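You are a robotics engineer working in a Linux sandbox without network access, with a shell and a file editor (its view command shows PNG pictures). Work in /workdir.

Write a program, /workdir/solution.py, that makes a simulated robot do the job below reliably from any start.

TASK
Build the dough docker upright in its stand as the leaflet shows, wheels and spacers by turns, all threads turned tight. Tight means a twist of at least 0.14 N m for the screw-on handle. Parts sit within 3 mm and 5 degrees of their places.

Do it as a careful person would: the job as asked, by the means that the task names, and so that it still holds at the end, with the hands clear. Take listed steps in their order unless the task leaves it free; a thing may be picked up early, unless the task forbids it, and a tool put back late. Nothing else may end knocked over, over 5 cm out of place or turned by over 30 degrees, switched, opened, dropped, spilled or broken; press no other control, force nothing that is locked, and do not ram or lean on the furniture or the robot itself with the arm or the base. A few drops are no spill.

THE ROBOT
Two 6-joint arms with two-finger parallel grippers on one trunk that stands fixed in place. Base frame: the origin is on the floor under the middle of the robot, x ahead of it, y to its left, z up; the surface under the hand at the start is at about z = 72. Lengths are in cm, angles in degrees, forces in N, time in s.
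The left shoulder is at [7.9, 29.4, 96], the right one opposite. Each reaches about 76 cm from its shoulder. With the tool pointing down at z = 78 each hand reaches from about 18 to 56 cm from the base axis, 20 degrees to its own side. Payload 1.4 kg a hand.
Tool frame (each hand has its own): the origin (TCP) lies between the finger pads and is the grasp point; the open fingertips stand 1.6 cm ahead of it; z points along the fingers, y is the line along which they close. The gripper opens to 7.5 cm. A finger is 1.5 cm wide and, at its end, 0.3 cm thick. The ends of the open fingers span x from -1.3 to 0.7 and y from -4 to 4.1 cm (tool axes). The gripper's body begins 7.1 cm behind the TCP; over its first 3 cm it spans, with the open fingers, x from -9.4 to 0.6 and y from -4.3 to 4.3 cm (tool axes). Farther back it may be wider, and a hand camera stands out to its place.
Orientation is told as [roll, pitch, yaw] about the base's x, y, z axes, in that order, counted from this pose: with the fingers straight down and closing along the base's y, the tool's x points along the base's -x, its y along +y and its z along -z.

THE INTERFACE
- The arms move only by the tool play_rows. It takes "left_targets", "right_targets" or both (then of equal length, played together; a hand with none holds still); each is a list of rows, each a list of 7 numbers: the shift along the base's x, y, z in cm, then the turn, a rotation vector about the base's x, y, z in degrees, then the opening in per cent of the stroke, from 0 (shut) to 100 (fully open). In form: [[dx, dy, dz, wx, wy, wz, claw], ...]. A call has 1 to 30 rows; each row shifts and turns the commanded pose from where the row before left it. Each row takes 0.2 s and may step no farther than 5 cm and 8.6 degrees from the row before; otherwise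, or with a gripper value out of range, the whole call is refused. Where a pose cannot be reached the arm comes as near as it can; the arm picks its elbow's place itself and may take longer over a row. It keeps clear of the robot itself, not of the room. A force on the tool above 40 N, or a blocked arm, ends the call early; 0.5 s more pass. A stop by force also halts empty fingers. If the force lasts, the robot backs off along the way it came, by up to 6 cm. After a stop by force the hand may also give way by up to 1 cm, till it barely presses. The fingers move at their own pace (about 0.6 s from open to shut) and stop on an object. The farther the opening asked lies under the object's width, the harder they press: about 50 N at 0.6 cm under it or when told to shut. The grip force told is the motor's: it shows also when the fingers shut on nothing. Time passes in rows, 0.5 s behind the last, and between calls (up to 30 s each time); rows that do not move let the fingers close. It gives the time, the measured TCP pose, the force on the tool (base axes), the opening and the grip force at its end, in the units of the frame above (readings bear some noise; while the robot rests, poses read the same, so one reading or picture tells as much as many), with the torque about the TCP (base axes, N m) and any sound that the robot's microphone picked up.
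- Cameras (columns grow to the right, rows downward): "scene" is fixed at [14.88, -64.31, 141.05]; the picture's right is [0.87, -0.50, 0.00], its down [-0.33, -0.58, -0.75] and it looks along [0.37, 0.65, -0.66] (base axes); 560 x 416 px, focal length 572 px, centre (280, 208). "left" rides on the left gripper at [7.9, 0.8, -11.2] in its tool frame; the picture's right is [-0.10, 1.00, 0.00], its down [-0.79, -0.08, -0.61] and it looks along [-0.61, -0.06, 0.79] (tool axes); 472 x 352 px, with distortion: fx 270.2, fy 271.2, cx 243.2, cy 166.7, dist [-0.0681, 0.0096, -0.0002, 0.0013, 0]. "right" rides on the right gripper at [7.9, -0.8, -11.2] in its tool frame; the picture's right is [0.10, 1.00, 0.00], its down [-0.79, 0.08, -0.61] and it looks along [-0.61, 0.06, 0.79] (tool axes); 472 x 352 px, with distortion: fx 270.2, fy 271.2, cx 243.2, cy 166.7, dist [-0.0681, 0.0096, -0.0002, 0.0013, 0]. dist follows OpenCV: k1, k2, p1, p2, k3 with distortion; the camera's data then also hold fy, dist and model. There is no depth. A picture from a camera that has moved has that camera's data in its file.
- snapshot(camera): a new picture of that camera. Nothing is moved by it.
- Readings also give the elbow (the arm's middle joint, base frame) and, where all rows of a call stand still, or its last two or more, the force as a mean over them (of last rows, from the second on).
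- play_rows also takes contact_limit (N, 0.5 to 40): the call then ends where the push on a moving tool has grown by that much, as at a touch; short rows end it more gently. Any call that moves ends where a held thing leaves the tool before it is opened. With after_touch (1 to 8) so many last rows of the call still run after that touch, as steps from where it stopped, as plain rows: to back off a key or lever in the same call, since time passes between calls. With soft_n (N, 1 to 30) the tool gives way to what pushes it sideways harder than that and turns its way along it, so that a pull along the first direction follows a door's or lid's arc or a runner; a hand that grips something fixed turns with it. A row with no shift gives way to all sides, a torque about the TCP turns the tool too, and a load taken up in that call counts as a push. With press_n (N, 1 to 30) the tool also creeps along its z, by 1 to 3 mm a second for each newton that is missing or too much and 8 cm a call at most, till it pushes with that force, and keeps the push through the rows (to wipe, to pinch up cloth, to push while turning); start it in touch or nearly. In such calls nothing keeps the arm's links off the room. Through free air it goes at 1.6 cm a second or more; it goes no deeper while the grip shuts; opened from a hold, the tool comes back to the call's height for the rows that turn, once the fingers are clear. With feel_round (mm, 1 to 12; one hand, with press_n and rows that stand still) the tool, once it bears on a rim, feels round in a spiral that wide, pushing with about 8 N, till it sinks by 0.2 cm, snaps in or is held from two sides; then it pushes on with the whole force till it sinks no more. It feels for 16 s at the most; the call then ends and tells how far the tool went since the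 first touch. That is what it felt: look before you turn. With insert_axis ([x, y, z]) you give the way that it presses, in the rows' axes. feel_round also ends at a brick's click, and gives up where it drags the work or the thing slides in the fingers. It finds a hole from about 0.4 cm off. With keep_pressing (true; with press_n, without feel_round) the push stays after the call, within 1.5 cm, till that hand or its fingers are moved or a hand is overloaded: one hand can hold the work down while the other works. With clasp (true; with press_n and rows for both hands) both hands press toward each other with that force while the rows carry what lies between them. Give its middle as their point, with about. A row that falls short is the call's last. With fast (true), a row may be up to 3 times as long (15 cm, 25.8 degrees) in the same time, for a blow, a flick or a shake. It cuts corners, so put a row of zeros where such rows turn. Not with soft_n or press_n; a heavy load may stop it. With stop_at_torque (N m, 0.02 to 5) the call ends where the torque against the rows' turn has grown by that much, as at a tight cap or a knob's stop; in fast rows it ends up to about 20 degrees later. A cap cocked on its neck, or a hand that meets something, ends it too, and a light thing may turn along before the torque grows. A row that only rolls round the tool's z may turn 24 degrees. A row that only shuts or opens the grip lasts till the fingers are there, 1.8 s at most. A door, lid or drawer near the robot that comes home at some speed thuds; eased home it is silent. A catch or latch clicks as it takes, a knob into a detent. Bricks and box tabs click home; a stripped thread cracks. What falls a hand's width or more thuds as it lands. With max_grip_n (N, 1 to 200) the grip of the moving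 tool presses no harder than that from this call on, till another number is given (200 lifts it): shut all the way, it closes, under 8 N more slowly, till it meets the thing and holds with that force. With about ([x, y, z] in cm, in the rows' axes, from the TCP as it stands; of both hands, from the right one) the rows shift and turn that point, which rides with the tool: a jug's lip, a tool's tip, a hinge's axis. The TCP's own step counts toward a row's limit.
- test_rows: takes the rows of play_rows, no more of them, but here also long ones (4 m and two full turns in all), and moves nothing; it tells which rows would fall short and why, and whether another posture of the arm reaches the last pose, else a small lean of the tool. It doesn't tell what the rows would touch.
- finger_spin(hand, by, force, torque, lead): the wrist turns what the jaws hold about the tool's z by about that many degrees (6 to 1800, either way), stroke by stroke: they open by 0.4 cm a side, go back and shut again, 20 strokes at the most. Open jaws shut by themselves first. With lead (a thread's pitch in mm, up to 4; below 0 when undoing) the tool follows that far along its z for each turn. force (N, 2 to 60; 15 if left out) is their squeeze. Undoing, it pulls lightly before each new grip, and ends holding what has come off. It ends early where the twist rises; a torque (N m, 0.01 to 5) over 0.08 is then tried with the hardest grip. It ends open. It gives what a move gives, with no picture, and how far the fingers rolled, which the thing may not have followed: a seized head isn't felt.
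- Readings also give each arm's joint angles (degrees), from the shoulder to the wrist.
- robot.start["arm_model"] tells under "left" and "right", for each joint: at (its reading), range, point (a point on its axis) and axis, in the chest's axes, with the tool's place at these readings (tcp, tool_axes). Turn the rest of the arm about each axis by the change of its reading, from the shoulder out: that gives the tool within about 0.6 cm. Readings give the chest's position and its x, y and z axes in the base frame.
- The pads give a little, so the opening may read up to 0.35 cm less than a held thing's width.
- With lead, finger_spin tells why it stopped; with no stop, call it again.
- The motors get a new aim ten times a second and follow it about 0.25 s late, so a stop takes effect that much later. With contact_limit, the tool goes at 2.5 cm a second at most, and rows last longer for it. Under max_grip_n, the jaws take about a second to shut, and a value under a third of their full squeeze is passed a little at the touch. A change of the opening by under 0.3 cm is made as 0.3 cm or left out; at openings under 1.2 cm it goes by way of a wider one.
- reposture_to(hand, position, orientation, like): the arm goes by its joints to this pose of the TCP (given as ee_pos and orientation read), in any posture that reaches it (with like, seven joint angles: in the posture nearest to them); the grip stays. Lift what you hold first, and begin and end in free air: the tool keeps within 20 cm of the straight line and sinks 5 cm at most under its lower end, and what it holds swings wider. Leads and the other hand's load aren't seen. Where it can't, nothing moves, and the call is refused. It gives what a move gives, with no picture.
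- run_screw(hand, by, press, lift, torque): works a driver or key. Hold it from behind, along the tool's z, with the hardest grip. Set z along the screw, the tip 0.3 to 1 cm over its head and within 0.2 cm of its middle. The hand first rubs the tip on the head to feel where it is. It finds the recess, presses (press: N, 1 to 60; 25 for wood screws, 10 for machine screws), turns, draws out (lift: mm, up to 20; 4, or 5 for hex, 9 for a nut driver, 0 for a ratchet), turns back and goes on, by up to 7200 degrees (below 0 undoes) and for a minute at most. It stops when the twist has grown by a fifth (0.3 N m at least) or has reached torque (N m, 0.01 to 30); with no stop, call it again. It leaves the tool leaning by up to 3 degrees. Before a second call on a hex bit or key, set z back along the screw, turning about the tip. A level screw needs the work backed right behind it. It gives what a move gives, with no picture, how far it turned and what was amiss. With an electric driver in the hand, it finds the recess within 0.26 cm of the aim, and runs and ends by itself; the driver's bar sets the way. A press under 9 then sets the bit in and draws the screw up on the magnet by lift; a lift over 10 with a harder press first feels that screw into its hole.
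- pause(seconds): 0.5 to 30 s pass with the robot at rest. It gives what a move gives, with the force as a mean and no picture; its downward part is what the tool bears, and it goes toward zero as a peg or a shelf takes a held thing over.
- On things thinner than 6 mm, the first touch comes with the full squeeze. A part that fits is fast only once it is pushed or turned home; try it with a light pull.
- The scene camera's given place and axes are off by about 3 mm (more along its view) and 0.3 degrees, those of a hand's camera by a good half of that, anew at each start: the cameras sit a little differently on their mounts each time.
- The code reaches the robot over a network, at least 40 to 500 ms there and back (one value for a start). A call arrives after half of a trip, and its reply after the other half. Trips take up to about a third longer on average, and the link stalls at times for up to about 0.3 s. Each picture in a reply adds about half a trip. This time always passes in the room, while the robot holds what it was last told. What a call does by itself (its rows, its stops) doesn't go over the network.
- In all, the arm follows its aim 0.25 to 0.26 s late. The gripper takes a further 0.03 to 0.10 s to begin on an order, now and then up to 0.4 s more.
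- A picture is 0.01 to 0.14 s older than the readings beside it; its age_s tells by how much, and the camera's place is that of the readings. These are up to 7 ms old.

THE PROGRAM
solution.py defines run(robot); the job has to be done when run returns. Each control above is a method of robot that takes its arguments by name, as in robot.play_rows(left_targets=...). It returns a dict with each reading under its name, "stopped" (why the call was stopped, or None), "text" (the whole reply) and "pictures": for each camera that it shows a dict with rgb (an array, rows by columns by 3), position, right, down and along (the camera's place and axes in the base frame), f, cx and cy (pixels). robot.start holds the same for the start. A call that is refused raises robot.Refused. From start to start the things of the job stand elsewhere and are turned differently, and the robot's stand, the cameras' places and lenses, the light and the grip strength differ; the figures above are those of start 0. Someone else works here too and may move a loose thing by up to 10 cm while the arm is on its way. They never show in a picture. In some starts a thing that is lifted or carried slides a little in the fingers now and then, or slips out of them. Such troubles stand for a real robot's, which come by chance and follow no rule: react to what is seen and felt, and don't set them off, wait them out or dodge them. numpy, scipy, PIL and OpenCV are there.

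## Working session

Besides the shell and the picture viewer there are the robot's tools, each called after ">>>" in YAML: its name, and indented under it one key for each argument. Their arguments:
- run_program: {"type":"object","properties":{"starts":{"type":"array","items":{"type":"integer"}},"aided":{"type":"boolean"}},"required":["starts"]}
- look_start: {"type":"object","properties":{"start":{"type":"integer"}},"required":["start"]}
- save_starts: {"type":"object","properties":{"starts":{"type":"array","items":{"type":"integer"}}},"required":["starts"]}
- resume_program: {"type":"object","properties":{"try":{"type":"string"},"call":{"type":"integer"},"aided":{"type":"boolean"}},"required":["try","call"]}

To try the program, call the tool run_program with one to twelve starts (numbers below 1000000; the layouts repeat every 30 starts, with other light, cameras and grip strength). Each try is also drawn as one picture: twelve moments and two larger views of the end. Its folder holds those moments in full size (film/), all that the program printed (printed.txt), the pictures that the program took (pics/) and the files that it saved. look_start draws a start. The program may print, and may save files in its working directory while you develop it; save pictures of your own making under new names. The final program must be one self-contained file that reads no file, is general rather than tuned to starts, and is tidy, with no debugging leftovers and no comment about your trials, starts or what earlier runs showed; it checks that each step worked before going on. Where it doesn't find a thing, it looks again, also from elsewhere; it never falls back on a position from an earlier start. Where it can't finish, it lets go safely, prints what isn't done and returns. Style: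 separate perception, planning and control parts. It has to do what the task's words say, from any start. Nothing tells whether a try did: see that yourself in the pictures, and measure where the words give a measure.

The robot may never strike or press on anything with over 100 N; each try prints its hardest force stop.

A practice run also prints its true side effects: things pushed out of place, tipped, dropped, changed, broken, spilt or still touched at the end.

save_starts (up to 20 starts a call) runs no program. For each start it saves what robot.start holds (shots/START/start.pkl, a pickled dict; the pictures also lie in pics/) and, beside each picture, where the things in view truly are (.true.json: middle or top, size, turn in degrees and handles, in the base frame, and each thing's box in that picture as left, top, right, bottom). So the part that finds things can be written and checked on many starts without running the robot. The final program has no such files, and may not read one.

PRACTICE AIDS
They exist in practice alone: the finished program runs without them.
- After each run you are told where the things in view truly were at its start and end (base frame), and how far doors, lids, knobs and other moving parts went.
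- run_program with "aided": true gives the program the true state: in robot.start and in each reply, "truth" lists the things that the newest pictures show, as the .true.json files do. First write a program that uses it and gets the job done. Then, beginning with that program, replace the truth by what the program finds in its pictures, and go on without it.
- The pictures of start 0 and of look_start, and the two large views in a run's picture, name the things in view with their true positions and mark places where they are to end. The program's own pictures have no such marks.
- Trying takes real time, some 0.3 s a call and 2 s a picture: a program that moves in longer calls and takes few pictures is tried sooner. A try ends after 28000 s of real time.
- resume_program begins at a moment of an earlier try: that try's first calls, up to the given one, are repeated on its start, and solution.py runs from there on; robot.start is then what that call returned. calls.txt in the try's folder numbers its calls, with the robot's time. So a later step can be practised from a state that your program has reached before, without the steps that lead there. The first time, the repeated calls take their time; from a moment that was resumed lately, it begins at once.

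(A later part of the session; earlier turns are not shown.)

```bash
cd /workdir && cat src/f_belief.py src/g_eyes.py src/g_finder.py
```

```text
# ======================================================================================
# Perception, part 3: one estimate of where the arms truly are and where the things lie.
# ======================================================================================

class Belief:
    """A Kalman filter over the errors of the arms' joints and the poses of cameras and things.

    Each unknown has six numbers. A pose is held relative to its parent: the base (None), a
    hand or another thing. A hand's pose follows from its joint readings, a lasting offset
    for each joint, and the joints' play, which is forgotten as they move.
    """

    OFFSET = np.array([1.5, 2.5, 2.5, 3.0, 3.0, 3.0])
    PLAY = np.array([0.2, 0.25, 0.25, 0.3, 0.25, 0.25])
    PLAY_TRAVEL = 6.0

    def __init__(self, kinematics, joints):
        self.kinematics, self.joints = kinematics, dict(joints)
        self.values, self.slots, self.parents, self.models = {}, {}, {}, {}
        self.covariance = np.zeros((0, 0))
        for hand in HANDS:
            self.put(hand + ' offset', np.zeros(6), self.OFFSET)
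            self.put(hand + ' play', np.zeros(6), self.PLAY)

    def put(self, name, value, spread, parent=None, model=None):
        """Enter an unknown, or enter it anew, forgetting all that was known of it."""
        if name not in self.slots:
            self.slots[name] = slice(len(self.covariance), len(self.covariance) + 6)
            self.covariance = np.pad(self.covariance, (0, 6))
        self.values[name], self.parents[name] = value, parent
        if model:
            self.models[name] = model
        self.loosen(name, spread, keep=np.zeros(6))

    def saved(self):
        return [part.copy() for part in (self.values, self.slots, self.parents, self.models, self.covariance)]

    def restore(self, saved):
        self.values, self.slots, self.parents, self.models, self.covariance = (part.copy() for part in saved)

    def forget(self, name):
        self.models.pop(name, None)

    def loosen(self, name, spread, keep=None):
        """Add doubt: six standard deviations or a covariance."""
        slot = self.slots[name]
        if keep is not None:
            self.covariance[slot] *= keep[:, None]
            self.covariance[:, slot] *= keep
        self.covariance[slot, slot] += spread if np.ndim(spread) == 2 else np.diag(np.square(spread))

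    def shake(self, name, spread):
        """Add doubt that is given in the axes of the thing's parent."""
        change = adjoint(inverse(self.values[name]))
        self.loosen(name, change @ np.diag(np.square(spread)) @ change.T)

    def spot(self, name, point=(0, 0, 0)):
        return carry(self.place(name), point)

    def moved(self, hand, joints, travel=0.0):
        keep = np.exp(-np.maximum(np.abs(joints - self.joints[hand]), travel) / self.PLAY_TRAVEL)
        self.values[hand + ' play'] = self.values[hand + ' play'] * keep
        self.loosen(hand + ' play', self.PLAY * np.sqrt(1 - keep ** 2), keep)
        self.joints[hand] = joints

    def joint_error(self, hand):
        return self.values[hand + ' offset'] + self.values[hand + ' play']

    def true_joints(self, hand):
        return self.joints[hand] + self.joint_error(hand)

    def place(self, name):
        """The pose of a hand, camera or thing in the base frame."""
        if name is None:
            return np.eye(4)
        if name in HANDS:
            return self.kinematics[name].forward(self.true_joints(name))
        return self.place(self.parents[name]) @ self.values[name]

    def slopes(self, name):
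        """How that pose is nudged, in base axes, by each of the unknowns."""
        if name is None or name in HANDS:
            slopes = np.zeros((6, len(self.covariance)))
            for part in (' offset', ' play') if name else ():
                slopes[:, self.slots[name + part]] = self.kinematics[name].screws(self.true_joints(name))
            return slopes
        slopes = self.slopes(self.parents[name])
        slopes[:, self.slots[name]] += adjoint(self.place(name))
        return slopes

    def relative(self, name, frame):
        """The pose of one thing in the axes of another, and its slopes in the first one's own axes."""
        place = self.place(name)
        return inverse(self.place(frame)) @ place, adjoint(inverse(place)) @ (self.slopes(name) - self.slopes(frame))

    def doubt(self, name, frame, at=np.eye(4)):
        """The standard deviations of the frame at, which rides on a thing, as seen from another."""
        slopes = adjoint(inverse(at)) @ self.relative(name, frame)[1]
        return np.sqrt(np.diag(slopes @ self.covariance @ slopes.T))

    def attach(self, name, parent, frame=None, value=None):
        """Give a thing a new parent where it is now, or where value in the axes of frame is."""
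        if value is not None:
            self.put(name, value, np.zeros(6), frame)
        self.values[name], slopes = self.relative(name, parent)
        change = np.eye(len(self.covariance))
        change[self.slots[name]] = slopes
        self.covariance = change @ self.covariance @ change.T
        self.parents[name] = parent

    def correct(self, slopes, prior, six, left):
        """Take in that what has these slopes and the covariance prior lies at six, with covariance left."""
        gain = self.covariance @ slopes.T @ np.linalg.inv(prior)
        self.covariance = self.covariance - gain @ (prior - left) @ gain.T
        self.covariance = (self.covariance + self.covariance.T) / 2
        step = gain @ six
        for name, slot in self.slots.items():
            value = self.values[name]
            self.values[name] = value + step[slot] if value.ndim == 1 else value @ nudge(step[slot])

    def assume(self, name, frame, value, spread):
        """Take in that a thing lies at value in the axes of frame, within spread (its own axes)."""
        place, slopes = self.relative(name, frame)
        prior = slopes @ self.covariance @ slopes.T + 1e-8 * np.eye(6)
        gain = prior @ np.linalg.inv(prior + np.diag(np.square(spread)))
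        self.correct(slopes, prior, gain @ nudge_of(inverse(place) @ value), prior - gain @ prior)


# ======================================================================================
# Perception, part 4: keeping track of things.
# ======================================================================================

class Eyes:
    ENOUGH = 0.5

    def __init__(self, rig):
        self.rig, self.belief = rig, rig.belief
        for camera, data in rig.robot.start['pictures'].items():
            place = Picture(data).pose
            if camera in HANDS:
                rig.mounts[camera] = inverse(self.belief.place(camera)) @ place
                self.belief.put(camera + ' camera', rig.mounts[camera], [0.13, 0.13, 0.25, 0.2, 0.2, 0.2], camera)
            else:
                self.belief.put(camera + ' camera', place, [0.3, 0.3, 0.8, 0.35, 0.35, 0.35])

    def snap(self, camera):
        picture = self.rig.picture(camera)
        picture.camera = camera + ' camera'
        return picture

    def blockers(self, picture, name=None):
        """What may stand between the camera and a thing."""
        belief, blockers = self.belief, []
        back = inverse(belief.place(picture.camera))
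        for hand in HANDS:
            model = gripper_at(hand, self.rig.openings[hand])
            own = picture.camera == hand + ' camera'
            margin = 0.12 if own or belief.parents.get(name) == hand else 0.5
            blockers.append((model.fingers + model.body[:1 if own else 4], back @ belief.place(hand), margin))
        for thing, model in belief.models.items():
            if thing != name and model is not BOARD:
                blockers.append((model.shape.solids, back @ belief.place(thing), 0.04))
        return blockers

    def clear_pixels(self, picture):
        """1 where no gripper is in the way, else 0."""
        clear = np.ones(picture.rgb.shape[:2], np.float32)
        for solids, place, _ in self.blockers(picture)[:2]:
            for corners in (carry(place, solid.corners) for solid in solids):
                if corners[:, 2].min() > 1:
                    cv2.fillConvexPoly(clear, cv2.convexHull(np.int32(picture.project(corners))), 0)
        return cv2.erode(clear, np.ones((5, 5)))

    def match(self, picture, name):
        place, slopes = self.belief.relative(name, picture.camera)
        distance = np.linalg.norm(place[:3, 3])
        axes = place[:3, :3].T @ swing(UP, place[:3, 3])
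        floor = np.diag(np.square([0, 0, 0, 0.2, 0.2, 0.2]))
        floor[:3, :3] = axes @ np.diag(np.square(distance * np.array([0.0005, 0.0005, 0.003]))) @ axes.T
        prior = slopes @ self.belief.covariance @ slopes.T + floor
        if name in HANDS:
            match = Match(picture, OPEN_FINGERTIPS, place, prior)
        else:
            match = Match(picture, self.belief.models[name].shape, place, prior, self.blockers(picture, name))
        match.slopes = slopes
        return match

    def sight(self, picture, name, enough=None):
        """Refine the belief by one thing in one picture. Tells whether the thing was seen there."""
        match = self.match(picture, name)
        seen = match.support >= (enough or self.ENOUGH) and match.surprise < 30
        if seen:
            self.belief.correct(match.slopes, match.prior, match.nudge, match.covariance)
        self.note(picture, name, match, seen)
        return seen

    def note(self, picture, name, match, seen):
        pass

    def look(self, camera, *names):
        picture = self.snap(camera)
        return [self.sight(picture, name) for name in names]


# ======================================================================================
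# Perception, part 5: finding things whose places are not known.
# ======================================================================================

class Patch:
    """How a kind of thing looks from above: a patch of one tint, at some height, that stands out from its surround."""

    AREA = (12.0, 72.0), (-64.0, 62.0)

    def __init__(self, tint, height, outline, band, cell, period=0, turns=1, hole=None, least=0.15):
        self.tint, self.height, self.cell, self.least = np.float32(unit(TINTS[tint])), height, cell, least
        self.reach = np.linalg.norm(outline, axis=1).max()
        self.angles = np.arange(turns) * period / turns
        self.kernels = []
        half = int((self.reach + band) / cell) + 1

        def filled(points):
            corners = np.int32(np.round((points[:, ::-1] / cell + half) * 16))
            return cv2.fillConvexPoly(np.zeros((2 * half + 1,) * 2, np.float32), corners, 1, shift=4)

        for angle in self.angles:
            inside = filled(outline @ spins(UP, angle)[:2, :2].T)
            outside = np.float32(ndimage.distance_transform_edt(1 - inside) * cell <= band) - inside
            if hole is not None:
                inside, outside = inside - filled(hole), outside / outside.sum() + filled(hole) / filled(hole).sum()
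            self.kernels.append((inside / inside.sum(), outside / outside.sum()))

    def candidates(self, picture, camera, clear, most):
        """The points and headings at which a picture looks most like this patch, best first."""
        x, y = np.meshgrid(*(np.arange(low, high, self.cell) for low, high in self.AREA), indexing='ij')
        points = np.stack([x, y, np.full(x.shape, self.height)], axis=-1)
        local = carry(inverse(camera), points)
        u, v = np.float32(np.moveaxis(picture.project(local), -1, 0))
        known = cv2.remap(clear, u, v, cv2.INTER_NEAREST) * np.float32(local[..., 2] > 0.55 * np.linalg.norm(local, axis=-1))
        values = cv2.remap(np.log(picture.rgb + 15) @ self.tint, u, v, cv2.INTER_LINEAR) * known
        scores = []
        for kernels in self.kernels:
            shares = [cv2.filter2D(known, -1, kernel, borderType=cv2.BORDER_CONSTANT) for kernel in kernels]
            inside, outside = (cv2.filter2D(values, -1, kernel, borderType=cv2.BORDER_CONSTANT) / (share + 1e-4)
                               for kernel, share in zip(kernels, shares))
            scores.append((inside - outside) * np.sqrt(np.clip(np.minimum(*shares) - 0.3, 0, 1) / 0.7))
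        best, turns = np.max(scores, axis=0), np.argmax(scores, axis=0)
        peaks = np.argwhere(best >= np.maximum(ndimage.maximum_filter(best, int(min(1.5 * self.reach, 6) / self.cell)), self.least))
        peaks = sorted(map(tuple, peaks), key=lambda at: -best[at])[:most]
        return [(points[at], self.angles[turns[at]]) for at in peaks]


class Finder:
    """Looks through pictures for the things of the job, and enters those whose edges fit into the belief."""

    COUNT = {STAND: 1, BOARD: 2, SPINDLE: 1, WHEEL: 5, SPACER: 4, HANDLE: 1}
    PATCHES = {STAND: Patch('blue', TABLE + 1.2, rectangle(16, 12), 1.5, 0.4, 180, 30),
               BOARD: Patch('slate', TABLE + 1, rectangle(32, 27), 1.5, 0.5, 180, 45),
               SPINDLE: Patch('yellow', TABLE + 6, circle(1.3), 1.2, 0.25, least=0.08),
               WHEEL: Patch('white', TABLE + 2.5, circle(1.6), 1.2, 0.15, hole=circle(0.4)),
               SPACER: Patch('red', TABLE + 1.6, circle(1.2), 0.8, 0.2),
               HANDLE: Patch('yellow', TABLE + 2.6, rectangle(5.9, 2.5), 1.0, 0.25, 180, 18, least=0.08)}
    TURNS = {STAND: ([0], 4), BOARD: ([0, 90], 3), SPINDLE: ([0, 30, 60], 8), WHEEL: ([0, 18], 6), SPACER: ([0], 0.1),
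             HANDLE: ([0, 180], 6)}
    SURE = {STAND: 0.7, BOARD: 0.83, SPINDLE: 0.62, WHEEL: 0.6, SPACER: 0.7, HANDLE: 0.72}

    def __init__(self, eyes):
        self.eyes, self.belief = eyes, eyes.belief

    def known(self, model):
        return [name for name, kind in self.belief.models.items() if kind is model]

    def missing(self, model):
        return self.COUNT[model] - len(self.known(model))

    def board_edge(self, point):
        """How far a point lies outside the nearest board (below 0: on it), and the direction away from it."""
        found = [(FAR, UP)]
        for board in map(self.belief.place, self.known(BOARD)):
            local = carry(inverse(board), point)[:2]
            beyond = np.abs(local) - BOARD.blocks[0].half[:2]
            found.append((beyond.max(), board[:3, beyond.argmax()] * np.sign(local[beyond.argmax()])))
        return min(found, key=lambda entry: entry[0])

    def ways_to_lie(self, model, point):
        """The height, the slope and the doubt about both with which a thing may rest near a point."""
        flat = [0.04, 0.3]
        if model in (STAND, BOARD, SPINDLE):
            return [(TABLE + BOARD_HEIGHT * (model is SPINDLE), np.eye(3), flat)]
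        beyond, outward = self.board_edge(point)
        reach, middle, ways = np.linalg.norm(model.skin[:, :2], axis=1).max(), TABLE + model.height / 2, []
        if self.missing(BOARD) and beyond > reach:
            return [(middle + BOARD_HEIGHT / 2, np.eye(3), [0.5, 8])]
        if beyond < 0.8:
            ways.append((middle + BOARD_HEIGHT, np.eye(3), flat))
        if beyond > model.width / 2 - 0.8:
            ways.append((middle, np.eye(3), flat))
        if -0.8 < beyond < reach + 0.8:
            ways += [(middle + 0.7, rotation(np.cross(UP, outward) * slope), [0.3, 8]) for slope in (12, 25, 42)]
        return ways

    def suppose(self, picture, name, model, place, doubt):
        """Enter a thing as lying where the picture shows it, at a known height and slope."""
        belief, (height, slope), spin = self.belief, doubt, self.TURNS[model][1]
        side = 0.4 + 0.08 * self.PATCHES[model].reach + 0.6 * (model is SPINDLE)
        belief.put(name, inverse(belief.place(picture.camera)) @ place, [side, side, 0.01, 10, 10, spin], picture.camera, model)
        along = place[:3, :3].T @ unit(place[:3, 3] - belief.spot(picture.camera))
        belief.loosen(name, np.pad(np.outer(along, along) * 9, (0, 3)))
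        belief.attach(name, None)
        belief.assume(name, None, place, [99, 99, height, slope, slope, 99])
        if model is SPINDLE:
            belief.put('holder', np.eye(4), [0.01] * 6, name, HOLDER)

    def examine(self, picture, model, point, angle):
        """Try the ways in which a thing may lie at a candidate point, and keep the best if it fits."""
        belief, eye = self.belief, self.belief.spot(picture.camera)
        names = [model.kind] if self.COUNT[model] == 1 else [f'{model.kind} {k}' for k in range(self.COUNT[model])]
        name = next(name for name in names if name not in belief.models)
        before, trials = belief.saved(), []
        for (height, slope, doubt), spin in itertools.product(self.ways_to_lie(model, point), self.TURNS[model][0]):
            shown = height + {WHEEL: 0.9, SPACER: 0.1, HANDLE: 0.4}.get(model, point[2] - height)
            middle = eye + (point - eye) * (shown - eye[2]) / (point[2] - eye[2])
            place = pose([*middle[:2], height], slope) @ turn(z=angle + spin) @ shift(x=0.7 * (model is HANDLE))
            self.suppose(picture, name, model, place, doubt)
            match = self.eyes.match(picture, name)
            if match.outline.share > (0.3 if model is SPINDLE else 0.5) and match.outline.length > 50:
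                belief.correct(match.slopes, match.prior, match.nudge, match.covariance)
                trials.append((match.support - 0.004 * match.surprise - 0.005 * doubt[1], belief.saved(), match))
            belief.restore(before)
        score, after, match = max(trials, key=lambda trial: trial[0], default=(0, None, None))
        self.note(picture, name, point, score, match)
        if score >= self.SURE[model]:
            belief.restore(after)

    def note(self, *a):
        pass

    def search(self, picture, models=COUNT):
        """Enter those of the missing things that this picture shows."""
        clear = self.eyes.clear_pixels(picture)
        for model in models:
            if self.missing(model):
                most = len(self.known(model)) + self.missing(model) + 3
                for point, angle in self.PATCHES[model].candidates(picture, self.belief.place(picture.camera), clear, most):
                    if self.missing(model) and not self.is_taken(model, point):
                        self.examine(picture, model, point, angle)

    def is_taken(self, model, point):
        """Whether a thing that is known already lies at this point."""
        rivals = [name for name, kind in self.belief.models.items() if (kind is BOARD) == (model is BOARD)]
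        return any(block.moved(self.belief.place(name)).distance(point) < 0.3
                   for name in rivals for block in self.belief.models[name].blocks)
```

```bash
cd /workdir && cat src/h_planning.py src/i_control.py src/j_mover.py
```

```text
# ======================================================================================
# Planning: free postures, paths, viewpoints and grasps.
# ======================================================================================

TABLE_TOP = box(200, 300, 60, TABLE).moved(shift(x=110))
OWN_BODY = [box(60, 96, 0, 85).moved(shift(x=-16)), box(20, 36, 85, 140).moved(shift(x=-4)),
            *(drum(4, 85, 101).moved(shift(6, y)) for y in (30, -30))]
FAR = 4.0
APPROACH = 5.0


def tool_axes(yaw, tilt, lean=0.0):
    """Fingers that point toward yaw, raised by tilt from straight down, the camera beneath them."""
    return spins(UP, yaw) @ spins([0, -1, 0], tilt) @ spins([1, 0, 0], lean) @ FINGERS_DOWN


def poses(positions, axes):
    result = np.zeros(axes.shape[:-2] + (4, 4))
    result[..., :3, :3], result[..., :3, 3], result[..., 3, 3] = axes, positions, 1
    return result


def grid(*values):
    return [axis.ravel() for axis in np.meshgrid(*(np.asarray(v, float) for v in values), indexing='ij')]


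def between(a, b, step):
    """Postures from a (left out) to b, no joint moving more than step from one to the next."""
    count = max(1, int(np.ceil(np.abs(b - a).max() / step)))
    return a + (b - a) * np.arange(1, count + 1)[:, None] / count


def room_round(points, tools, blocks):
    """For each tool pose: the least distance of these points of the tool from the blocks, FAR at most."""
    middle = (points.min(0) + points.max(0)) / 2
    radius = np.linalg.norm(points - middle, axis=1).max()
    placed = points @ np.swapaxes(tools[:, :3, :3], 1, 2) + tools[:, None, :3, 3]
    room = np.full(len(tools), FAR)
    for block in blocks:
        near = block.distance(tools[:, :3, :3] @ middle + tools[:, :3, 3]) - radius < room
        if near.any():
            room[near] = np.minimum(room[near], block.distance(placed[near]).min(1))
    return room


class Planner:
    """All postures here are true ones: the joint readings plus the errors that the belief has found."""

    def __init__(self, belief, openings):
        self.belief, self.kinematics, self.openings = belief, belief.kinematics, openings
        self.keep_out = []
        self.random = np.random.default_rng(0)

    def slack(self, hand, joints):
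        return self.kinematics[hand].slack(joints - self.belief.joint_error(hand))

    def strain(self, hand, joints):
        """How awkward postures are: near a limit, or with the wrist far from straight. Infinite if out of reach."""
        slack = self.slack(hand, joints)
        strain = np.maximum(15 - slack, 0) / 10 + np.abs(joints[..., 4] - 90) / 60 + np.abs(joints[..., 5]) / 200
        return np.where(slack > 3, strain, np.inf)

    def thing_blocks(self, names):
        return [block.moved(self.belief.place(name)) for name in names for block in self.belief.models[name].blocks]

    def held_by(self, hand):
        return [name for name in self.belief.models if self.belief.parents[name] == hand]

    def arm_blocks(self, hand):
        joints = self.belief.true_joints(hand)
        tool, marks = self.kinematics[hand].forward(joints), self.kinematics[hand].skeleton(joints)
        blocks = [block.moved(tool) for block in gripper_at(hand, self.openings[hand]).blocks]
        blocks += [rod(a, b, 4.0) for a, b in zip(marks, marks[1:])]
        return [Block(block.place, block.half + [0, 0, 1.5], block.radius + 1.5) for block in blocks]

    def obstacles(self, hand):
        names = [name for name in self.belief.models if self.belief.parents[name] != hand]
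        return [TABLE_TOP, *self.keep_out, *self.thing_blocks(names), *self.arm_blocks(other(hand))]

    def body_room(self, hand, joints, blocks):
        """The room round the arm behind its fingers. The robot shuns its own body by where it reads the arm to be."""
        kinematics, skin = self.kinematics[hand], gripper_at(hand, STROKE).body_skin
        marks = kinematics.skeleton(joints)
        forearm = marks[:, 1:2] + (marks[:, 2:3] - marks[:, 1:2]) * np.linspace(0, 1, 7)[:, None]
        links = np.concatenate([forearm, marks[:, 3:]], axis=1)
        rooms = [block.distance(links).min(1) - 4.0 for block in blocks]
        rooms.append(room_round(skin, kinematics.forward(joints), [*blocks, *OWN_BODY]))
        rooms.append(room_round(skin, kinematics.forward(joints - self.belief.joint_error(hand)), OWN_BODY) - 1.5)
        return np.min(rooms, axis=0)

    def clearance(self, hand, joints, blocks):
        """For each posture: the room round the whole arm and what it holds."""
        load = [carry(self.belief.values[name], self.belief.models[name].skin) for name in self.held_by(hand)]
        front = np.vstack([gripper_at(hand, self.openings[hand]).finger_skin, *load])
        return np.minimum(room_round(front, self.kinematics[hand].forward(joints), [*blocks, *OWN_BODY]),
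                          self.body_room(hand, joints, blocks))

    def path(self, hand, goal, margin=2.0):
        """Postures that lead to goal with margin all round, by way of up to three others; or None."""
        start, blocks = self.belief.true_joints(hand), self.obstacles(hand)
        kinematics = self.kinematics[hand]
        ends = self.clearance(hand, np.array([start, goal]), blocks) - 0.15
        spots = kinematics.forward(np.array([start, goal]))[:, :3, 3]

        def is_free(postures):
            away = np.linalg.norm(kinematics.forward(postures)[:, None, :3, 3] - spots, axis=2)
            return np.all(self.clearance(hand, postures, blocks) >= np.minimum(margin, (ends + 0.15 * away).min(1)))

        def raised(joints, shifts):
            tools = np.tile(kinematics.forward(joints), (len(shifts), 1, 1))
            tools[:, :3, 3] += shifts
            return kinematics.solve(tools)

        routes = [[goal]]
        for spread in (2, 5, 10, 16):
            offsets = self.random.normal([-0.4, 0, 0.7], 0.6, (3, 25, 3)) * spread
            first, last, middle = raised(start, offsets[0]), raised(goal, offsets[1]), raised((start + goal) / 2, offsets[2])
            middle += self.random.normal(0, spread, middle.shape) * [0.5, 0, 0, 1, 1, 1]
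            options = [[a, goal] for a in (*middle, *first[:8], *last[:8])] + [[a, b, goal] for a, b in zip(first, last)]
            options += [[a, m, b, goal] for a, m, b in zip(first, middle, last)] if spread > 5 else []
            options = [route for route in options if self.slack(hand, np.array(route[:-1])).min() > 2]
            routes += sorted(options, key=lambda route: np.abs(np.diff([start, *route], axis=0)).max(1).sum())
        for route in routes if ends[1] > 0 else ():
            legs = list(zip([start, *route], route))
            if is_free(np.array(route)) and all(is_free(between(a, b, 1.5)) for a, b in legs):
                return np.vstack([between(a, b, 4.0) for a, b in legs])
        return None

    def line(self, hand, goal, step=1.5):
        """Postures that take the tool straight to a pose, as far as the arm can follow."""
        start = self.belief.place(hand)
        way, turning = np.split(step_between(start, goal), 2)
        count = max(1, int(np.ceil(max(np.linalg.norm(way) / step, np.linalg.norm(turning) / 6))))
        tools = [pose(start[:3, 3] + way * k / count, rotation(turning * k / count) @ start[:3, :3]) for k in range(1, count + 1)]
        postures = self.kinematics[hand].solve(tools)
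        return postures[np.logical_and.accumulate(self.slack(hand, postures) > -4)]

    def free_postures(self, hand, tools, cost, margin=2.5):
        """Of tool poses with these costs, the free postures, cheapest first."""
        joints = self.kinematics[hand].solve(tools)
        cost = cost + self.strain(hand, joints)
        order = [k for k in np.argsort(cost) if np.isfinite(cost[k])]
        blocks = self.obstacles(hand)
        for first in range(0, len(order), 40):
            batch = joints[order[first:first + 40]]
            yield from batch[self.clearance(hand, batch, blocks) >= margin]

    def viewpoints(self, hand, target, distance, dip, toward=None, rise=8.0):
        """Free postures whose camera has target rise degrees above its axis, best first.

        It is wanted at this distance, looking down by dip degrees, and toward this heading if one is given.
        """
        mount = self.belief.values[hand + ' camera']
        ray = mount[:3, :3] @ rotation([rise, 0, 0]) @ UP
        outward = heading(target - self.kinematics[hand].points[0])
        yaw, tilt, away = grid(outward + np.arange(-100, 101, 10), np.arange(-35, 71, 5), distance * np.array([0.85, 1, 1.2, 1.45]))
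        axes = tool_axes(yaw, tilt)
        sight = axes @ ray
        tools = poses(target - sight * away[:, None] - axes @ mount[:3, 3], axes)
        cost = np.abs(np.log(away / distance)) * 5 + np.abs(np.degrees(np.arcsin(-sight[:, 2])) - dip) / 20
        return self.free_postures(hand, tools, cost + (0 if toward is None else np.abs(wrap(yaw - toward)) / 15))

    def delivery_strain(self, hand, holds, delivery):
        """For each hold (rows) and each place of a delivery (columns): the worst strain on its way in."""
        tools = delivery.places[None] @ holds[:, None]
        strains = [self.strain(hand, self.kinematics[hand].solve(move @ tools)) for move in delivery.moves]
        return np.max(strains, axis=0) + delivery.costs

    def grasps(self, name, delivery=None):
        """The ways in which a hand can take a thing and then deliver it, best first."""
        model, place = self.belief.models[name], self.belief.place(name)
        if model.height < model.width and place[2, 2] < 0:
            place = place @ turn(x=180)
        holds, costs = model_holds(model)
        others = [thing for thing in self.belief.models if thing != name and self.belief.parents[thing] not in HANDS]
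        boards = [thing for thing in others if self.belief.models[thing] is BOARD]
        floors = [TABLE_TOP, *self.thing_blocks(boards)]
        things = self.thing_blocks(thing for thing in others if thing not in boards) + self.keep_out
        found = []
        for hand in HANDS:
            stations = np.array([shift(z=rise) @ place @ holds for rise in (0, APPROACH / 2, APPROACH)])
            joints = self.kinematics[hand].solve(stations)
            total = costs + self.strain(hand, joints).max(0)
            index = np.flatnonzero(np.isfinite(total))
            if delivery and len(index):
                total[index] += self.delivery_strain(hand, holds[index], delivery).min(1)
                index = index[np.isfinite(total[index])]
            if not len(index):
                continue
            body = np.min([self.body_room(hand, station[index], floors + things) for station in joints], axis=0)
            for gap in model.gaps:
                opening = min(model.width + 2 * gap, STROKE)
                skin = np.vstack([gripper_at(hand, width).finger_skin for width in (opening, model.width)])
                below = room_round(skin, stations[0, index], floors)
                beside = np.min([room_round(skin, station[index], things) for station in stations], axis=0)
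                tight = np.maximum(1.2 - beside, 0) * 2 + np.maximum(2 - body, 0) + (model.gaps[0] - gap) * 2
                for k in np.flatnonzero((below > 0.1) & (beside > 0.15) & (body > 0.9)):
                    hold = inverse(self.belief.place(name)) @ place @ holds[index[k]]
                    found.append(Grasp(total[index[k]] + tight[k], name, hand, hold, opening))
        return sorted(found, key=lambda grasp: grasp.cost)


Grasp = collections.namedtuple('Grasp', 'cost name hand hold opening')
Delivery = collections.namedtuple('Delivery', 'places costs moves')


def model_holds(model):
    """Tool poses in a thing's own axes by which it can be held, and how little each is liked."""
    if model is SPINDLE:
        yaw, tilt = grid(np.arange(0, 360, 10), [15, 20, 25, 30, 35])
        return poses([0, 0, TIP - 3.5], tool_axes(yaw, tilt)), np.abs(tilt - 22) / 15
    if model is HANDLE:
        yaw, tilt, lean, along = grid([180, 0], [-14, 0, 12, 24], [0, -12, 12, -22, 22], [0.9, -0.5])
        axes = tool_axes(yaw, tilt, lean)
        tips = np.column_stack([along, 0 * yaw, -0.9 + 0.013 * np.abs(tilt) + 0.04 * np.abs(lean)])
        return poses(tips - axes @ [0, 0, 1.6], axes), np.abs(tilt) / 20 + np.abs(lean) / 12 + (0.9 - along) / 2
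    yaw, tilt, up = grid(np.arange(0, 360, 9), [10, 17, 24, 31], [0.22, 0.45])
    axes = tool_axes(yaw, tilt)
    corners = spins(UP, yaw) @ [-0.4 if model is WHEEL else -0.15, 0, 0] + (up - model.height / 2)[:, None] * UP
    return poses(corners - axes @ Gripper.CORNER, axes), (31 - tilt) / 12 + (up - 0.22) * 5


# ======================================================================================
# Control, part 1: moving the arms to true poses, in spite of their friction.
# ======================================================================================

def tool_reading(reading, hand):
    axes = Rotation.from_euler('xyz', reading[hand + '_orientation'], degrees=True).as_matrix() @ FINGERS_DOWN
    return pose(reading[hand + '_ee_pos'], axes)


class Rig:
    """The robot's calls. It keeps the commanded poses and tells the belief of each reading."""

    BAND = np.array([0.3, 0.95, 0.48, 0.42, 0.47, 0.34])

    def __init__(self, robot):
        self.robot, self.reading = robot, dict(robot.start)
        self.kinematics = {hand: Kinematics(robot.start['arm_model'][hand], robot.start['chest position']) for hand in HANDS}
        self.aim = {hand: tool_reading(robot.start, hand) for hand in HANDS}
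        self.belief = Belief(self.kinematics, {hand: self.kinematics[hand].solve(self.aim[hand]) for hand in HANDS})
        self.openings = {hand: robot.start[hand + '_width'] for hand in HANDS}
        self.claw = {hand: 100.0 for hand in HANDS}
        self.sag = {hand: np.zeros(6) for hand in HANDS}
        self.bands = {hand: self.BAND.copy() for hand in HANDS}
        self.mounts = {}

    def take_in(self, reply, moved=None, travel=0.0):
        self.reading = reply
        for hand in HANDS:
            self.openings[hand] = reply[hand + '_width']
            self.note_pose(hand, tool_reading(reply, hand), travel if hand == moved else 0.0)

    def note_pose(self, hand, tool, travel=0.0):
        joints = self.kinematics[hand].solve(tool)
        if np.isnan(joints).any():
            joints = np.array(self.reading[hand + '_joint angles'])[JOINTS]
        self.belief.moved(hand, joints, travel)

    def picture(self, camera):
        picture = Picture(self.robot.snapshot(camera=camera)['pictures'][camera])
        if camera in HANDS:
            self.note_pose(camera, picture.pose @ inverse(self.mounts[camera]))
        return picture

    def force(self, hand):
        return np.array(self.reading[hand + '_contact_force'])

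    def play(self, hand, aims, pace=4.5, travel=0.0, **options):
        """Command these tool poses, as the motors read them. Tells whether all were played."""
        stations = [self.aim[hand]]
        for aim in aims:
            start, step = stations[-1], step_between(stations[-1], aim)
            count = max(1, int(np.ceil(max(np.linalg.norm(step[:3]) / pace, np.linalg.norm(step[3:]) / 8.3))))
            stations += [pose(start[:3, 3] + step[:3] * k / count, rotation(step[3:] * k / count) @ start[:3, :3])
                         for k in range(1, count + 1)]
        for first in range(0, len(stations) - 1, 30):
            part = stations[first:first + 31]
            rows = [[*map(float, step_between(a, b)), self.claw[hand]] for a, b in zip(part, part[1:])]
            reply = self.robot.play_rows(**{hand + '_targets': rows}, **options)
            self.take_in(reply, hand, travel)
            self.aim[hand] = part[-1]
            if reply['stopped'] or 'as far as the arm can' in reply['text']:
                self.aim[hand] = tool_reading(reply, hand)
                return False
        return True

    def lag(self, hand):
        return np.nan_to_num(self.kinematics[hand].solve(self.aim[hand]) - self.belief.joints[hand])

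    def band(self, hand, joints):
        """By how much each joint trails its command as it slides. The shoulder's grows with its load."""
        out = self.kinematics[hand].forward(joints)[:2, 3] - self.kinematics[hand].points[0][:2]
        return self.bands[hand] * [1, np.linalg.norm(out) / 50, 1, 1, 1, 1]

    def follow(self, hand, postures, free=True, **options):
        """Go through true postures. Each joint's command leads by what its friction takes."""
        goals = np.reshape(postures, (-1, 6)) - self.belief.joint_error(hand)
        if not len(goals):
            return False
        sag, lead, run, commands = self.sag[hand], self.lag(hand), np.zeros(6), []
        steps = np.diff([self.belief.joints[hand], *goals], axis=0)
        for goal, step in zip(goals, steps):
            run = np.where(run * step >= 0, run + step, step)
            side, band = np.sign(run), self.band(hand, goal)
            starting = sag + side * np.maximum(side * (lead - sag), 0.85 * band)
            lead = np.where(np.abs(run) > 0.5, sag + side * band, np.where(np.abs(run) > 0.05, starting, lead))
            commands.append(goal + lead)
        done = self.play(hand, self.kinematics[hand].forward(np.array(commands)), travel=np.abs(steps).sum(0), **options)
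        if done and free:
            miss = np.clip(goals[-1] - self.belief.joints[hand], -1, 1) * (np.abs(run) > 0.5)
            self.sag[hand] = sag + 0.4 * miss
            self.bands[hand] = np.clip(self.bands[hand] + 0.1 * miss * side, 0.15, 1.5)
        self.debug = (hand, goals[-1], run, side, done and free)
        return done

    def point_slopes(self, hand, point):
        """How a point in base axes that rides on the tool moves for one degree of each joint."""
        return (adjoint(shift(*-point)) @ self.kinematics[hand].screws(self.belief.true_joints(hand)))[:3]

    def trim(self, hand, point, target, tolerance, height=0.15, tries=8):
        """Bring a point of the tool to a target with the wrist and the shoulder, the finest joints for it."""
        for attempt in range(tries + 1):
            here = carry(self.belief.place(hand), point)
            miss = target - here
            if np.linalg.norm(miss[:2]) < tolerance and abs(miss[2]) < height or attempt == tries:
                return attempt < tries
            slopes, step = self.point_slopes(hand, here), np.zeros(6)
            step[[1, 3, 4]] = np.linalg.solve(slopes[:, [1, 3, 4]], miss)
            reach = np.abs(step) * np.linalg.norm(slopes, axis=0)
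            step[reach < 0.6 * np.array([0, height, 0, tolerance, tolerance, 0])] = 0
            self.follow(hand, self.belief.true_joints(hand) + step)

    def lower(self, hand, point, depth, **options):
        """Lower a point of the tool by the shoulder alone, while friction holds the other joints."""
        step = np.zeros(6)
        step[1] = -depth / self.point_slopes(hand, carry(self.belief.place(hand), point))[2, 1]
        return self.follow(hand, between(self.belief.true_joints(hand), self.belief.true_joints(hand) + step, 0.4), free=False, **options)

    def set_fingers(self, hand, opening, **options):
        self.claw[hand] = float(np.clip(100 * opening / STROKE, 0, 100))
        return self.play(hand, [self.aim[hand]], **options)


# ======================================================================================
# Control, part 2: planned moves.
# ======================================================================================

class Mover:
    def __init__(self, rig, planner):
        self.rig, self.planner, self.belief = rig, planner, rig.belief

    def visit(self, hand, postures):
        """Go to the first of these postures to which there is a free path."""
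        for goal in itertools.islice(postures, 5):
            path = self.planner.path(hand, goal) if np.isfinite(goal).all() else None
            if path is not None:
                return self.rig.follow(hand, path)
        return False

    def go(self, hand, tool):
        return self.visit(hand, [self.rig.kinematics[hand].solve(tool)])

    def straight(self, hand, tool, **options):
        return self.rig.follow(hand, self.planner.line(hand, tool), **options)

    def park(self, hand):
        """Take a hand up and to its own side, out of the other one's way."""
        side = 1 if hand == 'left' else -1
        x, y, z = grid([24, 27, 30], [33, 38, 43], [99, 102])
        tools = poses(np.column_stack([x, side * y, z]), tool_axes(0 * x + side * 5, 0 * x + 3))
        return self.visit(hand, self.planner.free_postures(hand, tools, np.abs(y - 35) / 10))
```

```bash
cd /workdir && cat devkit.py pcommon.py mk.sh build.py last.sh; echo ------; cat p6.py; echo ------; cat p7.py; echo -----; cat p8.py
```

```text
import os
LOG=[]
def _note(self,picture,name,match,seen):
    if not hasattr(picture,'number'):
        _note.n+=1; picture.number=_note.n; picture.marks=[]
    print('   see %3d %-6s %-9s %s sup %.2f len %4d share %.2f surp %5.1f'%(picture.number,picture.camera[:-7],name,'ok' if seen else 'NO',match.support,match.outline.length,match.outline.share,match.surprise),match.nudge)
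    picture.marks.append((match.outline.pixels,seen))
    im=cv2.resize(picture.rgb[:,:,::-1].astype(np.uint8),None,fx=2,fy=2,interpolation=cv2.INTER_CUBIC)
    for px,ok in picture.marks:
        for u in px: cv2.circle(im,tuple(np.round(((u+.5)*2-.5)*16).astype(int)),8,(0,255,0) if ok else (0,0,255),-1,cv2.LINE_AA,4)
    cv2.imwrite('o%03d.jpg'%picture.number,im,[cv2.IMWRITE_JPEG_QUALITY,90])
_note.n=0
Eyes.note=_note
_follow=Rig.follow
def follow(self,hand,postures,**k):
    r=_follow(self,hand,postures,**k)
    if len(postures):
        h,goal,run,side,ok=self.debug
        LOG.append((h,goal,self.belief.joints[h].copy(),self.kinematics[h].solve(self.aim[h]),run,side,ok,self.sag[h].copy(),self.bands[h].copy()))
        e=self.belief.place(h)[:3,3]-self.kinematics[h].forward(goal+self.belief.joint_error(h))[:3,3]
        print('  go',h,'t',self.reading['time_s'],'p',self.belief.place(h)[:3,3],'miss',e,'dq',self.belief.joints[h]-goal,'F',self.force(h),'w',self.openings[h],(self.reading['stopped'] or '')[:80])
    return r
Rig.follow=follow
def true_things(reply):
    T={}
    t=reply['truth']
    for t in t if isinstance(t,list) else t['things']: T.setdefault(t['name'],[]).append(t)
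    return T
def extra(rig):
    return [l for l in rig.reading['text'].split('\n') if not l.startswith(('left_','right_','chest','time_s','left joints','right joints','truth'))]

_snap=Eyes.snap
PICS=[]
def snap(self,camera):
    p=_snap(self,camera); _note.n+=1; p.number=_note.n; p.marks=[]; p.truth=None
    B=self.belief
    PICS.append(dict(n=p.number,camera=camera,data=self.rig.last_picture,openings=dict(self.rig.openings),joints={h:B.joints[h].copy() for h in HANDS},places={n:B.place(n) for n in [*B.models,*HANDS,camera+' camera']}))
    return p
Eyes.snap=snap
def _picture(self,camera):
    r=self.robot.snapshot(camera=camera); self.last_picture=r['pictures'][camera]; self.last_truth=r.get('truth')
    picture=Picture(self.last_picture)
    if camera in HANDS: self.note_pose(camera,picture.pose@inverse(self.mounts[camera]))
    return picture
Rig.picture=_picture
def tell(rig,*names):
    t=rig.last_truth
    if t:
        for x in (t if isinstance(t,list) else t['things']):
            if any(n in x['name'] for n in names) and 'board' not in x['name']: print('      TRUE',x['name'],x['centre'],'yaw',x.get('yaw'),'tilt',x.get('tilt'))
def dump():
    pickle.dump(LOG,open('lag.pkl','wb')); pickle.dump(PICS,open('pics.pkl','wb'))
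def _fnote(self,picture,name,point,score,match):
    if score>.45: print('   find %3d %-9s at'%(picture.number,name),point,'%.2f'%score)
Finder.note=_fnote
def seed(robot,B):
    T=true_things(robot.start)
    t=T['docker stand'][0]; B.put('stand',pose([*t['centre'][:2],72],rotation([0,0,t['yaw']])),[.5,.5,.02,.05,.05,2],model=STAND)
    t=T['docker spindle'][0]; B.put('spindle',pose([*t['centre'][:2],73],rotation([0,0,t['yaw']])),[.5,.5,.05,.3,.3,2],model=SPINDLE)
    B.put('holder',np.eye(4),[.01]*6,'spindle',HOLDER)
    for n,k in(('spiked wheel board','wheel board'),('docker parts board','parts board')):
        t=T[n][0]; B.put(k,pose([*t['centre'][:2],72],rotation([0,0,t['yaw']+90])),[.5,.5,.02,.05,.05,2],model=BOARD)
    for n,k,m in(('spiked wheel','wheel',WHEEL),('red spacer','spacer',SPACER)):
        for i,t in enumerate(T[n]): B.put(f'{k} {i}',pose(t['centre'],rotation([0,0,t['yaw']])),[.5,.5,.05,.5,.5,3 if m is WHEEL else .1],model=m)
    t=T['screw-on handle'][0]
    B.put('handle',pose(t['centre'],rotation([0,0,t['yaw']])@rotation([0,90,0]))@shift(z=-3.7),[.05,.5,.5,3,.5,.5],model=HANDLE)
import base64,zlib
MODELS={m.kind:m for m in(STAND,BOARD,WHEEL,SPACER,SPINDLE,HANDLE,HOLDER)}
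def save(rig,tag,**more):
    B=rig.belief
    st=dict(B={k:v for k,v in B.__dict__.items() if k not in('kinematics','models')},models={n:m.kind for n,m in B.models.items()},
        rig={k:getattr(rig,k) for k in('aim','openings','claw','sag','bands','mounts')},model=rig.arm_model,more=more,count=sum(s.material in('red',None) for s in B.models['spindle'].shape.solids))
    pickle.dump(st,open(f'state_{tag}.pkl','wb')); print('SAVED',tag,'t',rig.reading['time_s'])
def fresh(robot):
    rig=Rig(robot); rig.arm_model=(robot.start['arm_model'],robot.start['chest position']); eyes=Eyes(rig); return rig,eyes
def restore(robot,st):
    rig=Rig.__new__(Rig); rig.robot=robot; rig.reading=dict(robot.start); rig.arm_model=st['model']
    rig.kinematics={h:Kinematics(st['model'][0][h],st['model'][1]) for h in HANDS}; rig.__dict__.update(st['rig'])
    B=rig.belief=Belief.__new__(Belief); B.__dict__.update(st['B']); B.kinematics=rig.kinematics; B.models={n:MODELS[k] for n,k in st['models'].items()}
    if st.get('count'): B.models['spindle']=spindle_model(st['count'])
    eyes=Eyes.__new__(Eyes); eyes.rig,eyes.belief=rig,B
    return rig,eyes
#!/bin/sh
# usage: mk.sh probe.py [state.pkl] -> solution.py = sources + devkit + probe
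cd /workdir; (cat src/*.py; echo; echo "import pickle,sys,time; np.set_printoptions(precision=2,suppress=True,linewidth=220)"; cat devkit.py pcommon.py
if [ -n "$2" ]; then python3 -c "import base64,zlib,sys;print('STATE=pickle.loads(zlib.decompress(base64.b64decode(%r)))'%base64.b64encode(zlib.compress(open('$2','rb').read())))"; else echo STATE=None; fi
cat $1) > solution.py; python3 -c "import ast;ast.parse(open('solution.py').read())"
import glob
def source(): return ''.join(open(f).read() for f in sorted(glob.glob('/workdir/src/*.py')))
if __name__=='__main__':
    open('/workdir/solution.py','w').write(source()); open('/workdir/lib.py','w').write(source())
ls -d /workdir/runs/* | tail -1
------
def run(robot):
    rig,eyes=restore(robot,STATE) if STATE else fresh(robot); B=rig.belief; P=Planner(B,rig.openings); M=Mover(rig,P); at=B.spot
    def pick(g):
        name,h=g.name,g.hand; model=B.models[name]; print('PICK',name,h,'cost %.2f'%g.cost,g.opening,'tilt',angle_between(-UP,g.hold[:3,2]))
        goal=lambda r=0:shift(z=r)@B.place(name)@g.hold
        rig.claw[h]=100*g.opening/STROKE
        assert M.go(h,goal(APPROACH)); eyes.look(h,name)
        M.straight(h,goal(1.2)); eyes.look(h,name)
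        M.straight(h,goal(.3))
        rig.trim(h,Gripper.CORNER,carry(goal(),Gripper.CORNER),.15,.1); eyes.look(h,name)
        print('corner',carry(B.relative(h,name)[0],Gripper.CORNER),carry(g.hold,Gripper.CORNER))
        rig.set_fingers(h,0); print(rig.openings,extra(rig))
        B.attach(name,h); B.shake(name,[.2,.3,.1,2,2,2])
        if model is WHEEL: B.loosen(name,[0,0,0,0,0,6])
        M.straight(h,shift(z=5)@B.place(h)); eyes.look(h,name); tell(rig,name.split()[0])
    def best_place(h,name,D):
        return int(np.argmin(P.delivery_strain(h,inverse(B.values[name])[None],D)[0]))
    try:
      if not STATE:
        seed(robot,B)
        for h in HANDS: M.park(h)
        for h,b,names in(('left','wheel board',[f'wheel {i}' for i in range(5)]),('right','parts board',['spindle',*[f'spacer {i}' for i in range(4)]])):
            eyes.look(h,h,'stand')
            M.visit(h,P.viewpoints(h,at(b),42,65)); eyes.look(h,h,b,*names)
            M.visit(h,P.viewpoints(h,at('stand'),32,55)); eyes.look(h,h,'stand'); M.park(h)
        B.attach('holder',None)
        D=Delivery(np.array([B.place('stand')@shift(z=SOCKET_FLOOR)@turn(z=90*k) for k in range(4)]),0,(0,7))
        g=P.grasps('spindle',D)[0]; h=g.hand; o=other(h); K=rig.kinematics[h]; pick(g); k=best_place(h,'spindle',D)
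        goal=lambda z:B.place('stand')@shift(z=z)@turn(z=90*k)@inverse(B.values['spindle'])
        assert M.go(h,goal(SOCKET_TOP+3))
        M.visit(o,P.viewpoints(o,at('stand')+[0,0,7],21,25,toward=heading(B.place(h)[:3,2])-90))
        eyes.look(o,'stand','spindle'); eyes.look(h,'spindle')
        rel=lambda:print('rel',nudge_of(turn(z=-90*k)@B.relative('spindle','stand')[0]),B.doubt('spindle','stand'))
        M.straight(h,goal(SOCKET_TOP+.5))
        for i in range(2):
            out=unit((at('stand')-K.points[0])*[1,1,0])
            rig.trim(h,B.values['spindle'][:3,3],at('stand',[0,0,SOCKET_TOP+.35])+.13*out,.06); eyes.look(o,'stand','spindle'); rel()
        rig.lower(h,B.values['spindle'][:3,3],1.0); B.shake('spindle',[.03,.03,.03,.2,.5,.3]); eyes.look(o,'stand','spindle'); rel()
        M.straight(h,goal(SOCKET_FLOOR-.3),free=False); B.shake('spindle',[.03,.03,.03,.2,.5,.3]); eyes.look(o,'stand','spindle'); rel(); tell(rig,'spindle','stand')
        rig.set_fingers(h,4); print(extra(rig)); B.put('spindle',shift(z=SOCKET_FLOOR)@turn(z=90*k),[.05,.05,.05,.7,.7,1],'stand')
        M.straight(h,B.place(h)@shift(z=-6)); eyes.look(o,'stand','spindle'); eyes.look(h,'spindle'); rel(); tell(rig,'spindle','stand')
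        M.park(h); M.park(o); save(rig,'spindle')
      z=STATE["more"].get("z",SEAT) if STATE else SEAT
      for kind in([WHEEL,SPACER]*4+[WHEEL])[sum(p=="spindle" for p in B.parents.values()):]:
            tip=lambda d=0:at('spindle',[0,0,TIP+d])
            D=Delivery(np.array([B.place('spindle')@shift(z=TIP+kind.height/2)@turn(z=a) for a in range(0,360,10)]),0,(2.5,-6))
            g=min((g for n,m in B.models.items() if m is kind and B.parents[n] is None for g in P.grasps(n,D)[:1]),key=lambda g:g.cost)
            name,h=g.name,g.hand; o=other(h); pick(g); k=best_place(h,name,D)
            V=B.values[name]; up=V[:3,2]; print('in hand',V[:3,3],up,np.degrees(np.arctan2(-up[0],-up[2])))
            A0=(D.places[k]@inverse(V))[:3,:3]
            def goal(d):
                V=B.values[name]; A=swing(A0@V[:3,2],B.place('spindle')[:3,2])@A0
                return pose(tip(d+kind.height/2)-A@V[:3,3],A)
            assert M.go(h,goal(2.5))
            M.visit(o,P.viewpoints(o,tip(),19,10,toward=heading(A0[:,2])+(-95 if h=='right' else 95)))
            rel=lambda:print('rel',carry(B.relative(name,'spindle')[0],[0,0,-kind.height/2])-[0,0,TIP],B.relative(name,'spindle')[0][:2,2]*57.3,B.doubt(name,'spindle'))
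            eyes.look(o,'spindle',name); eyes.look(h,name,'spindle'); rel()
            M.straight(h,goal(.5))
            for i in range(2):
                rig.trim(h,carry(B.values[name],[0,0,-kind.height/2]),tip(.35),.06); eyes.look(o,'spindle',name); eyes.look(h,name,'spindle'); rel()
            save(rig,name.replace(' ','')+'_above',h=h,name=name,A0=A0)
            rig.lower(h,B.values[name][:3,3],1.2); eyes.look(o,'spindle',name); eyes.look(h,name,'spindle'); rel(); tell(rig,name[:-2],'spindle')
            for d in(-2.5,-6):
                M.straight(h,goal(d),free=False,pace=.6); B.loosen(name,[.03,.03,.03,1,1,1]); B.loosen('spindle',[0,0,0,.3,.3,.3]); eyes.look(o,'spindle',name); rel(); tell(rig,name[:-2],'spindle')
            rig.set_fingers(h,kind.width+1.5); print(extra(rig))
            B.put(name,shift(z=z+kind.height/2),[.03,.03,.3,.5,.5,10],'spindle'); z+=kind.height
            M.straight(h,B.place(h)@shift(z=-7)); eyes.look(h,'spindle',name); tell(rig,name[:-2],'spindle'); M.park(h); M.park(o); save(rig,name.replace(' ',''),z=z)
    finally: dump()
------
def run(robot):
    rig,eyes=restore(robot,STATE); B=rig.belief; P=Planner(B,rig.openings); M=Mover(rig,P); at=B.spot; F=Finder(eyes)
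    def truth():
        t=rig.last_truth
        for x in (t if isinstance(t,list) else t['things']):
            if 'handle' in x['name'] or 'spindle' in x['name'] or 'stand' in x['name']: print('      TRUE',{k:v for k,v in x.items() if k not in('box','size')})
    try:
        [B.forget(n) for n,m in list(B.models.items()) if m in(WHEEL,SPACER,HANDLE)]; B.models['spindle']=spindle_model(9); B.put('spindle',B.values['spindle'],[.05,.05,.05,.7,.7,1],'stand')
        M.visit('right',P.viewpoints('right',at('parts board',[6,0,0]),36,65)); F.search(eyes.snap('right'),[HANDLE]); print(B.place('handle'))
        S=B.place('spindle'); about=lambda a:S@turn(z=a)@inverse(S)
        D=Delivery(np.array([S@shift(z=TIP)@turn(z=a)@inverse(MOUTH) for a in range(0,360,10)]),0,[shift(z=2.5),about(-45),about(-95)])
        g=P.grasps('handle',D)[0]; name,h=g.name,g.hand; o=other(h); print(g)
        goal=lambda r=0:shift(z=r)@B.place(name)@g.hold
        rig.claw[h]=100*g.opening/STROKE
        assert M.go(h,goal(APPROACH)); eyes.look(h,name)
        M.straight(h,goal(1.2)); eyes.look(h,name); M.straight(h,goal(.3))
        rig.trim(h,Gripper.CORNER,carry(goal(),Gripper.CORNER),.15,.1); eyes.look(h,name)
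        rig.set_fingers(h,0); print(rig.openings,extra(rig))
        B.attach(name,h); B.shake(name,[.15,.3,.1,2,1,2])
        M.straight(h,shift(z=5)@B.place(h)); eyes.look(h,name); print(B.values[name])
        k=int(np.argmin(P.delivery_strain(h,inverse(B.values[name])[None],D)[0])); A0=(D.places[k]@inverse(B.values[name]))[:3,:3]
        tip=lambda d=0:at('spindle',[0,0,TIP+d])
        def goal(d):
            V=B.values[name]@MOUTH; A=swing(A0@V[:3,2],B.place('spindle')[:3,2])@A0
            return pose(tip(d)-A@V[:3,3],A)
        assert M.go(h,goal(2.5)); print('joints',B.joints[h])
        M.visit(o,P.viewpoints(o,tip(),19,10,toward=heading(A0[:,2])+(-95 if h=='right' else 95)))
        rel=lambda:print('rel',(B.relative(name,'spindle')[0]@MOUTH)[:3,3]-[0,0,TIP],(B.relative(name,'spindle')[0]@MOUTH)[:2,2]*57.3,B.doubt(name,'spindle',MOUTH))
        def both(): eyes.look(o,'spindle',name); eyes.look(h,name,'spindle'); rel()
        eyes.look(o,'spindle',name); M.straight(h,goal(.8)); both(); M.straight(h,goal(.5))
        for i in range(2):
            rig.trim(h,(B.values[name]@MOUTH)[:3,3],tip(.35),.06); both()
        save(rig,'handle_above',h=h,A0=A0)
        rig.lower(h,B.values[name][:3,3],.9); both(); eyes.snap(o); truth(); print(extra(rig),rig.reading[h+'_wrist_torque'])
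        save(rig,'handle_on',h=h,A0=A0)
        for i in range(3):
            S=B.place('spindle'); T=B.place(h); K=rig.kinematics[h]
            rig.follow(h,K.solve([S@turn(z=-a)@inverse(S)@T for a in range(3,31,3)]),free=False); print(extra(rig),rig.reading[h+'_wrist_torque'])
            eyes.look(o,'spindle',name); rel(); truth()
    finally: dump()
-----
def run(robot):
    rig,eyes=restore(robot,STATE); B=rig.belief; P=Planner(B,rig.openings); M=Mover(rig,P); at=B.spot; h=STATE['more']['h']; K=rig.kinematics[h]
    def truth():
        rig.picture('scene'); t=rig.last_truth
        return ' '.join('%s %s y%d t%d'%(x['name'][-6:],x['centre'],x['yaw'],x['tilt']) for x in (t if isinstance(t,list) else t['things']) if x['name'][-6:] in('handle','pindle',' stand'))
    Rig.follow=_follow
    print('park',M.park(other(h)))
    S=B.place('spindle'); T=B.place(h)
    arc=lambda a,b,z:K.solve([shift(z=z)@S@turn(z=x)@inverse(S)@T for x in np.linspace(a,b,16)[1:]])
    for i in range(44):
        z=-.03*i
        ok=rig.follow(h,arc(0,-90,z-.05),free=False,stop_at_torque=.25); r=rig.reading
        m=carry(inverse(S)@B.place(h)@inverse(T)@S,[0,0,TIP+2.8])-[0,0,TIP+2.8]
        print(i,'t',r['time_s'],m,'F',rig.force(h),r[h+'_wrist_torque'],r[h+'_width'],r[h+'_grasp_force'],extra(rig),truth() if i%3==0 or i<4 or not ok else '')
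        if not ok: save(rig,'stop',h=h,S=S,T=T,z=z); break
        rig.set_fingers(h,5.5); rig.follow(h,arc(-90,0,z)); rig.set_fingers(h,0)
        save(rig,f'stroke{i}',h=h,S=S,T=T,z=z) if i%4==3 else 0
```

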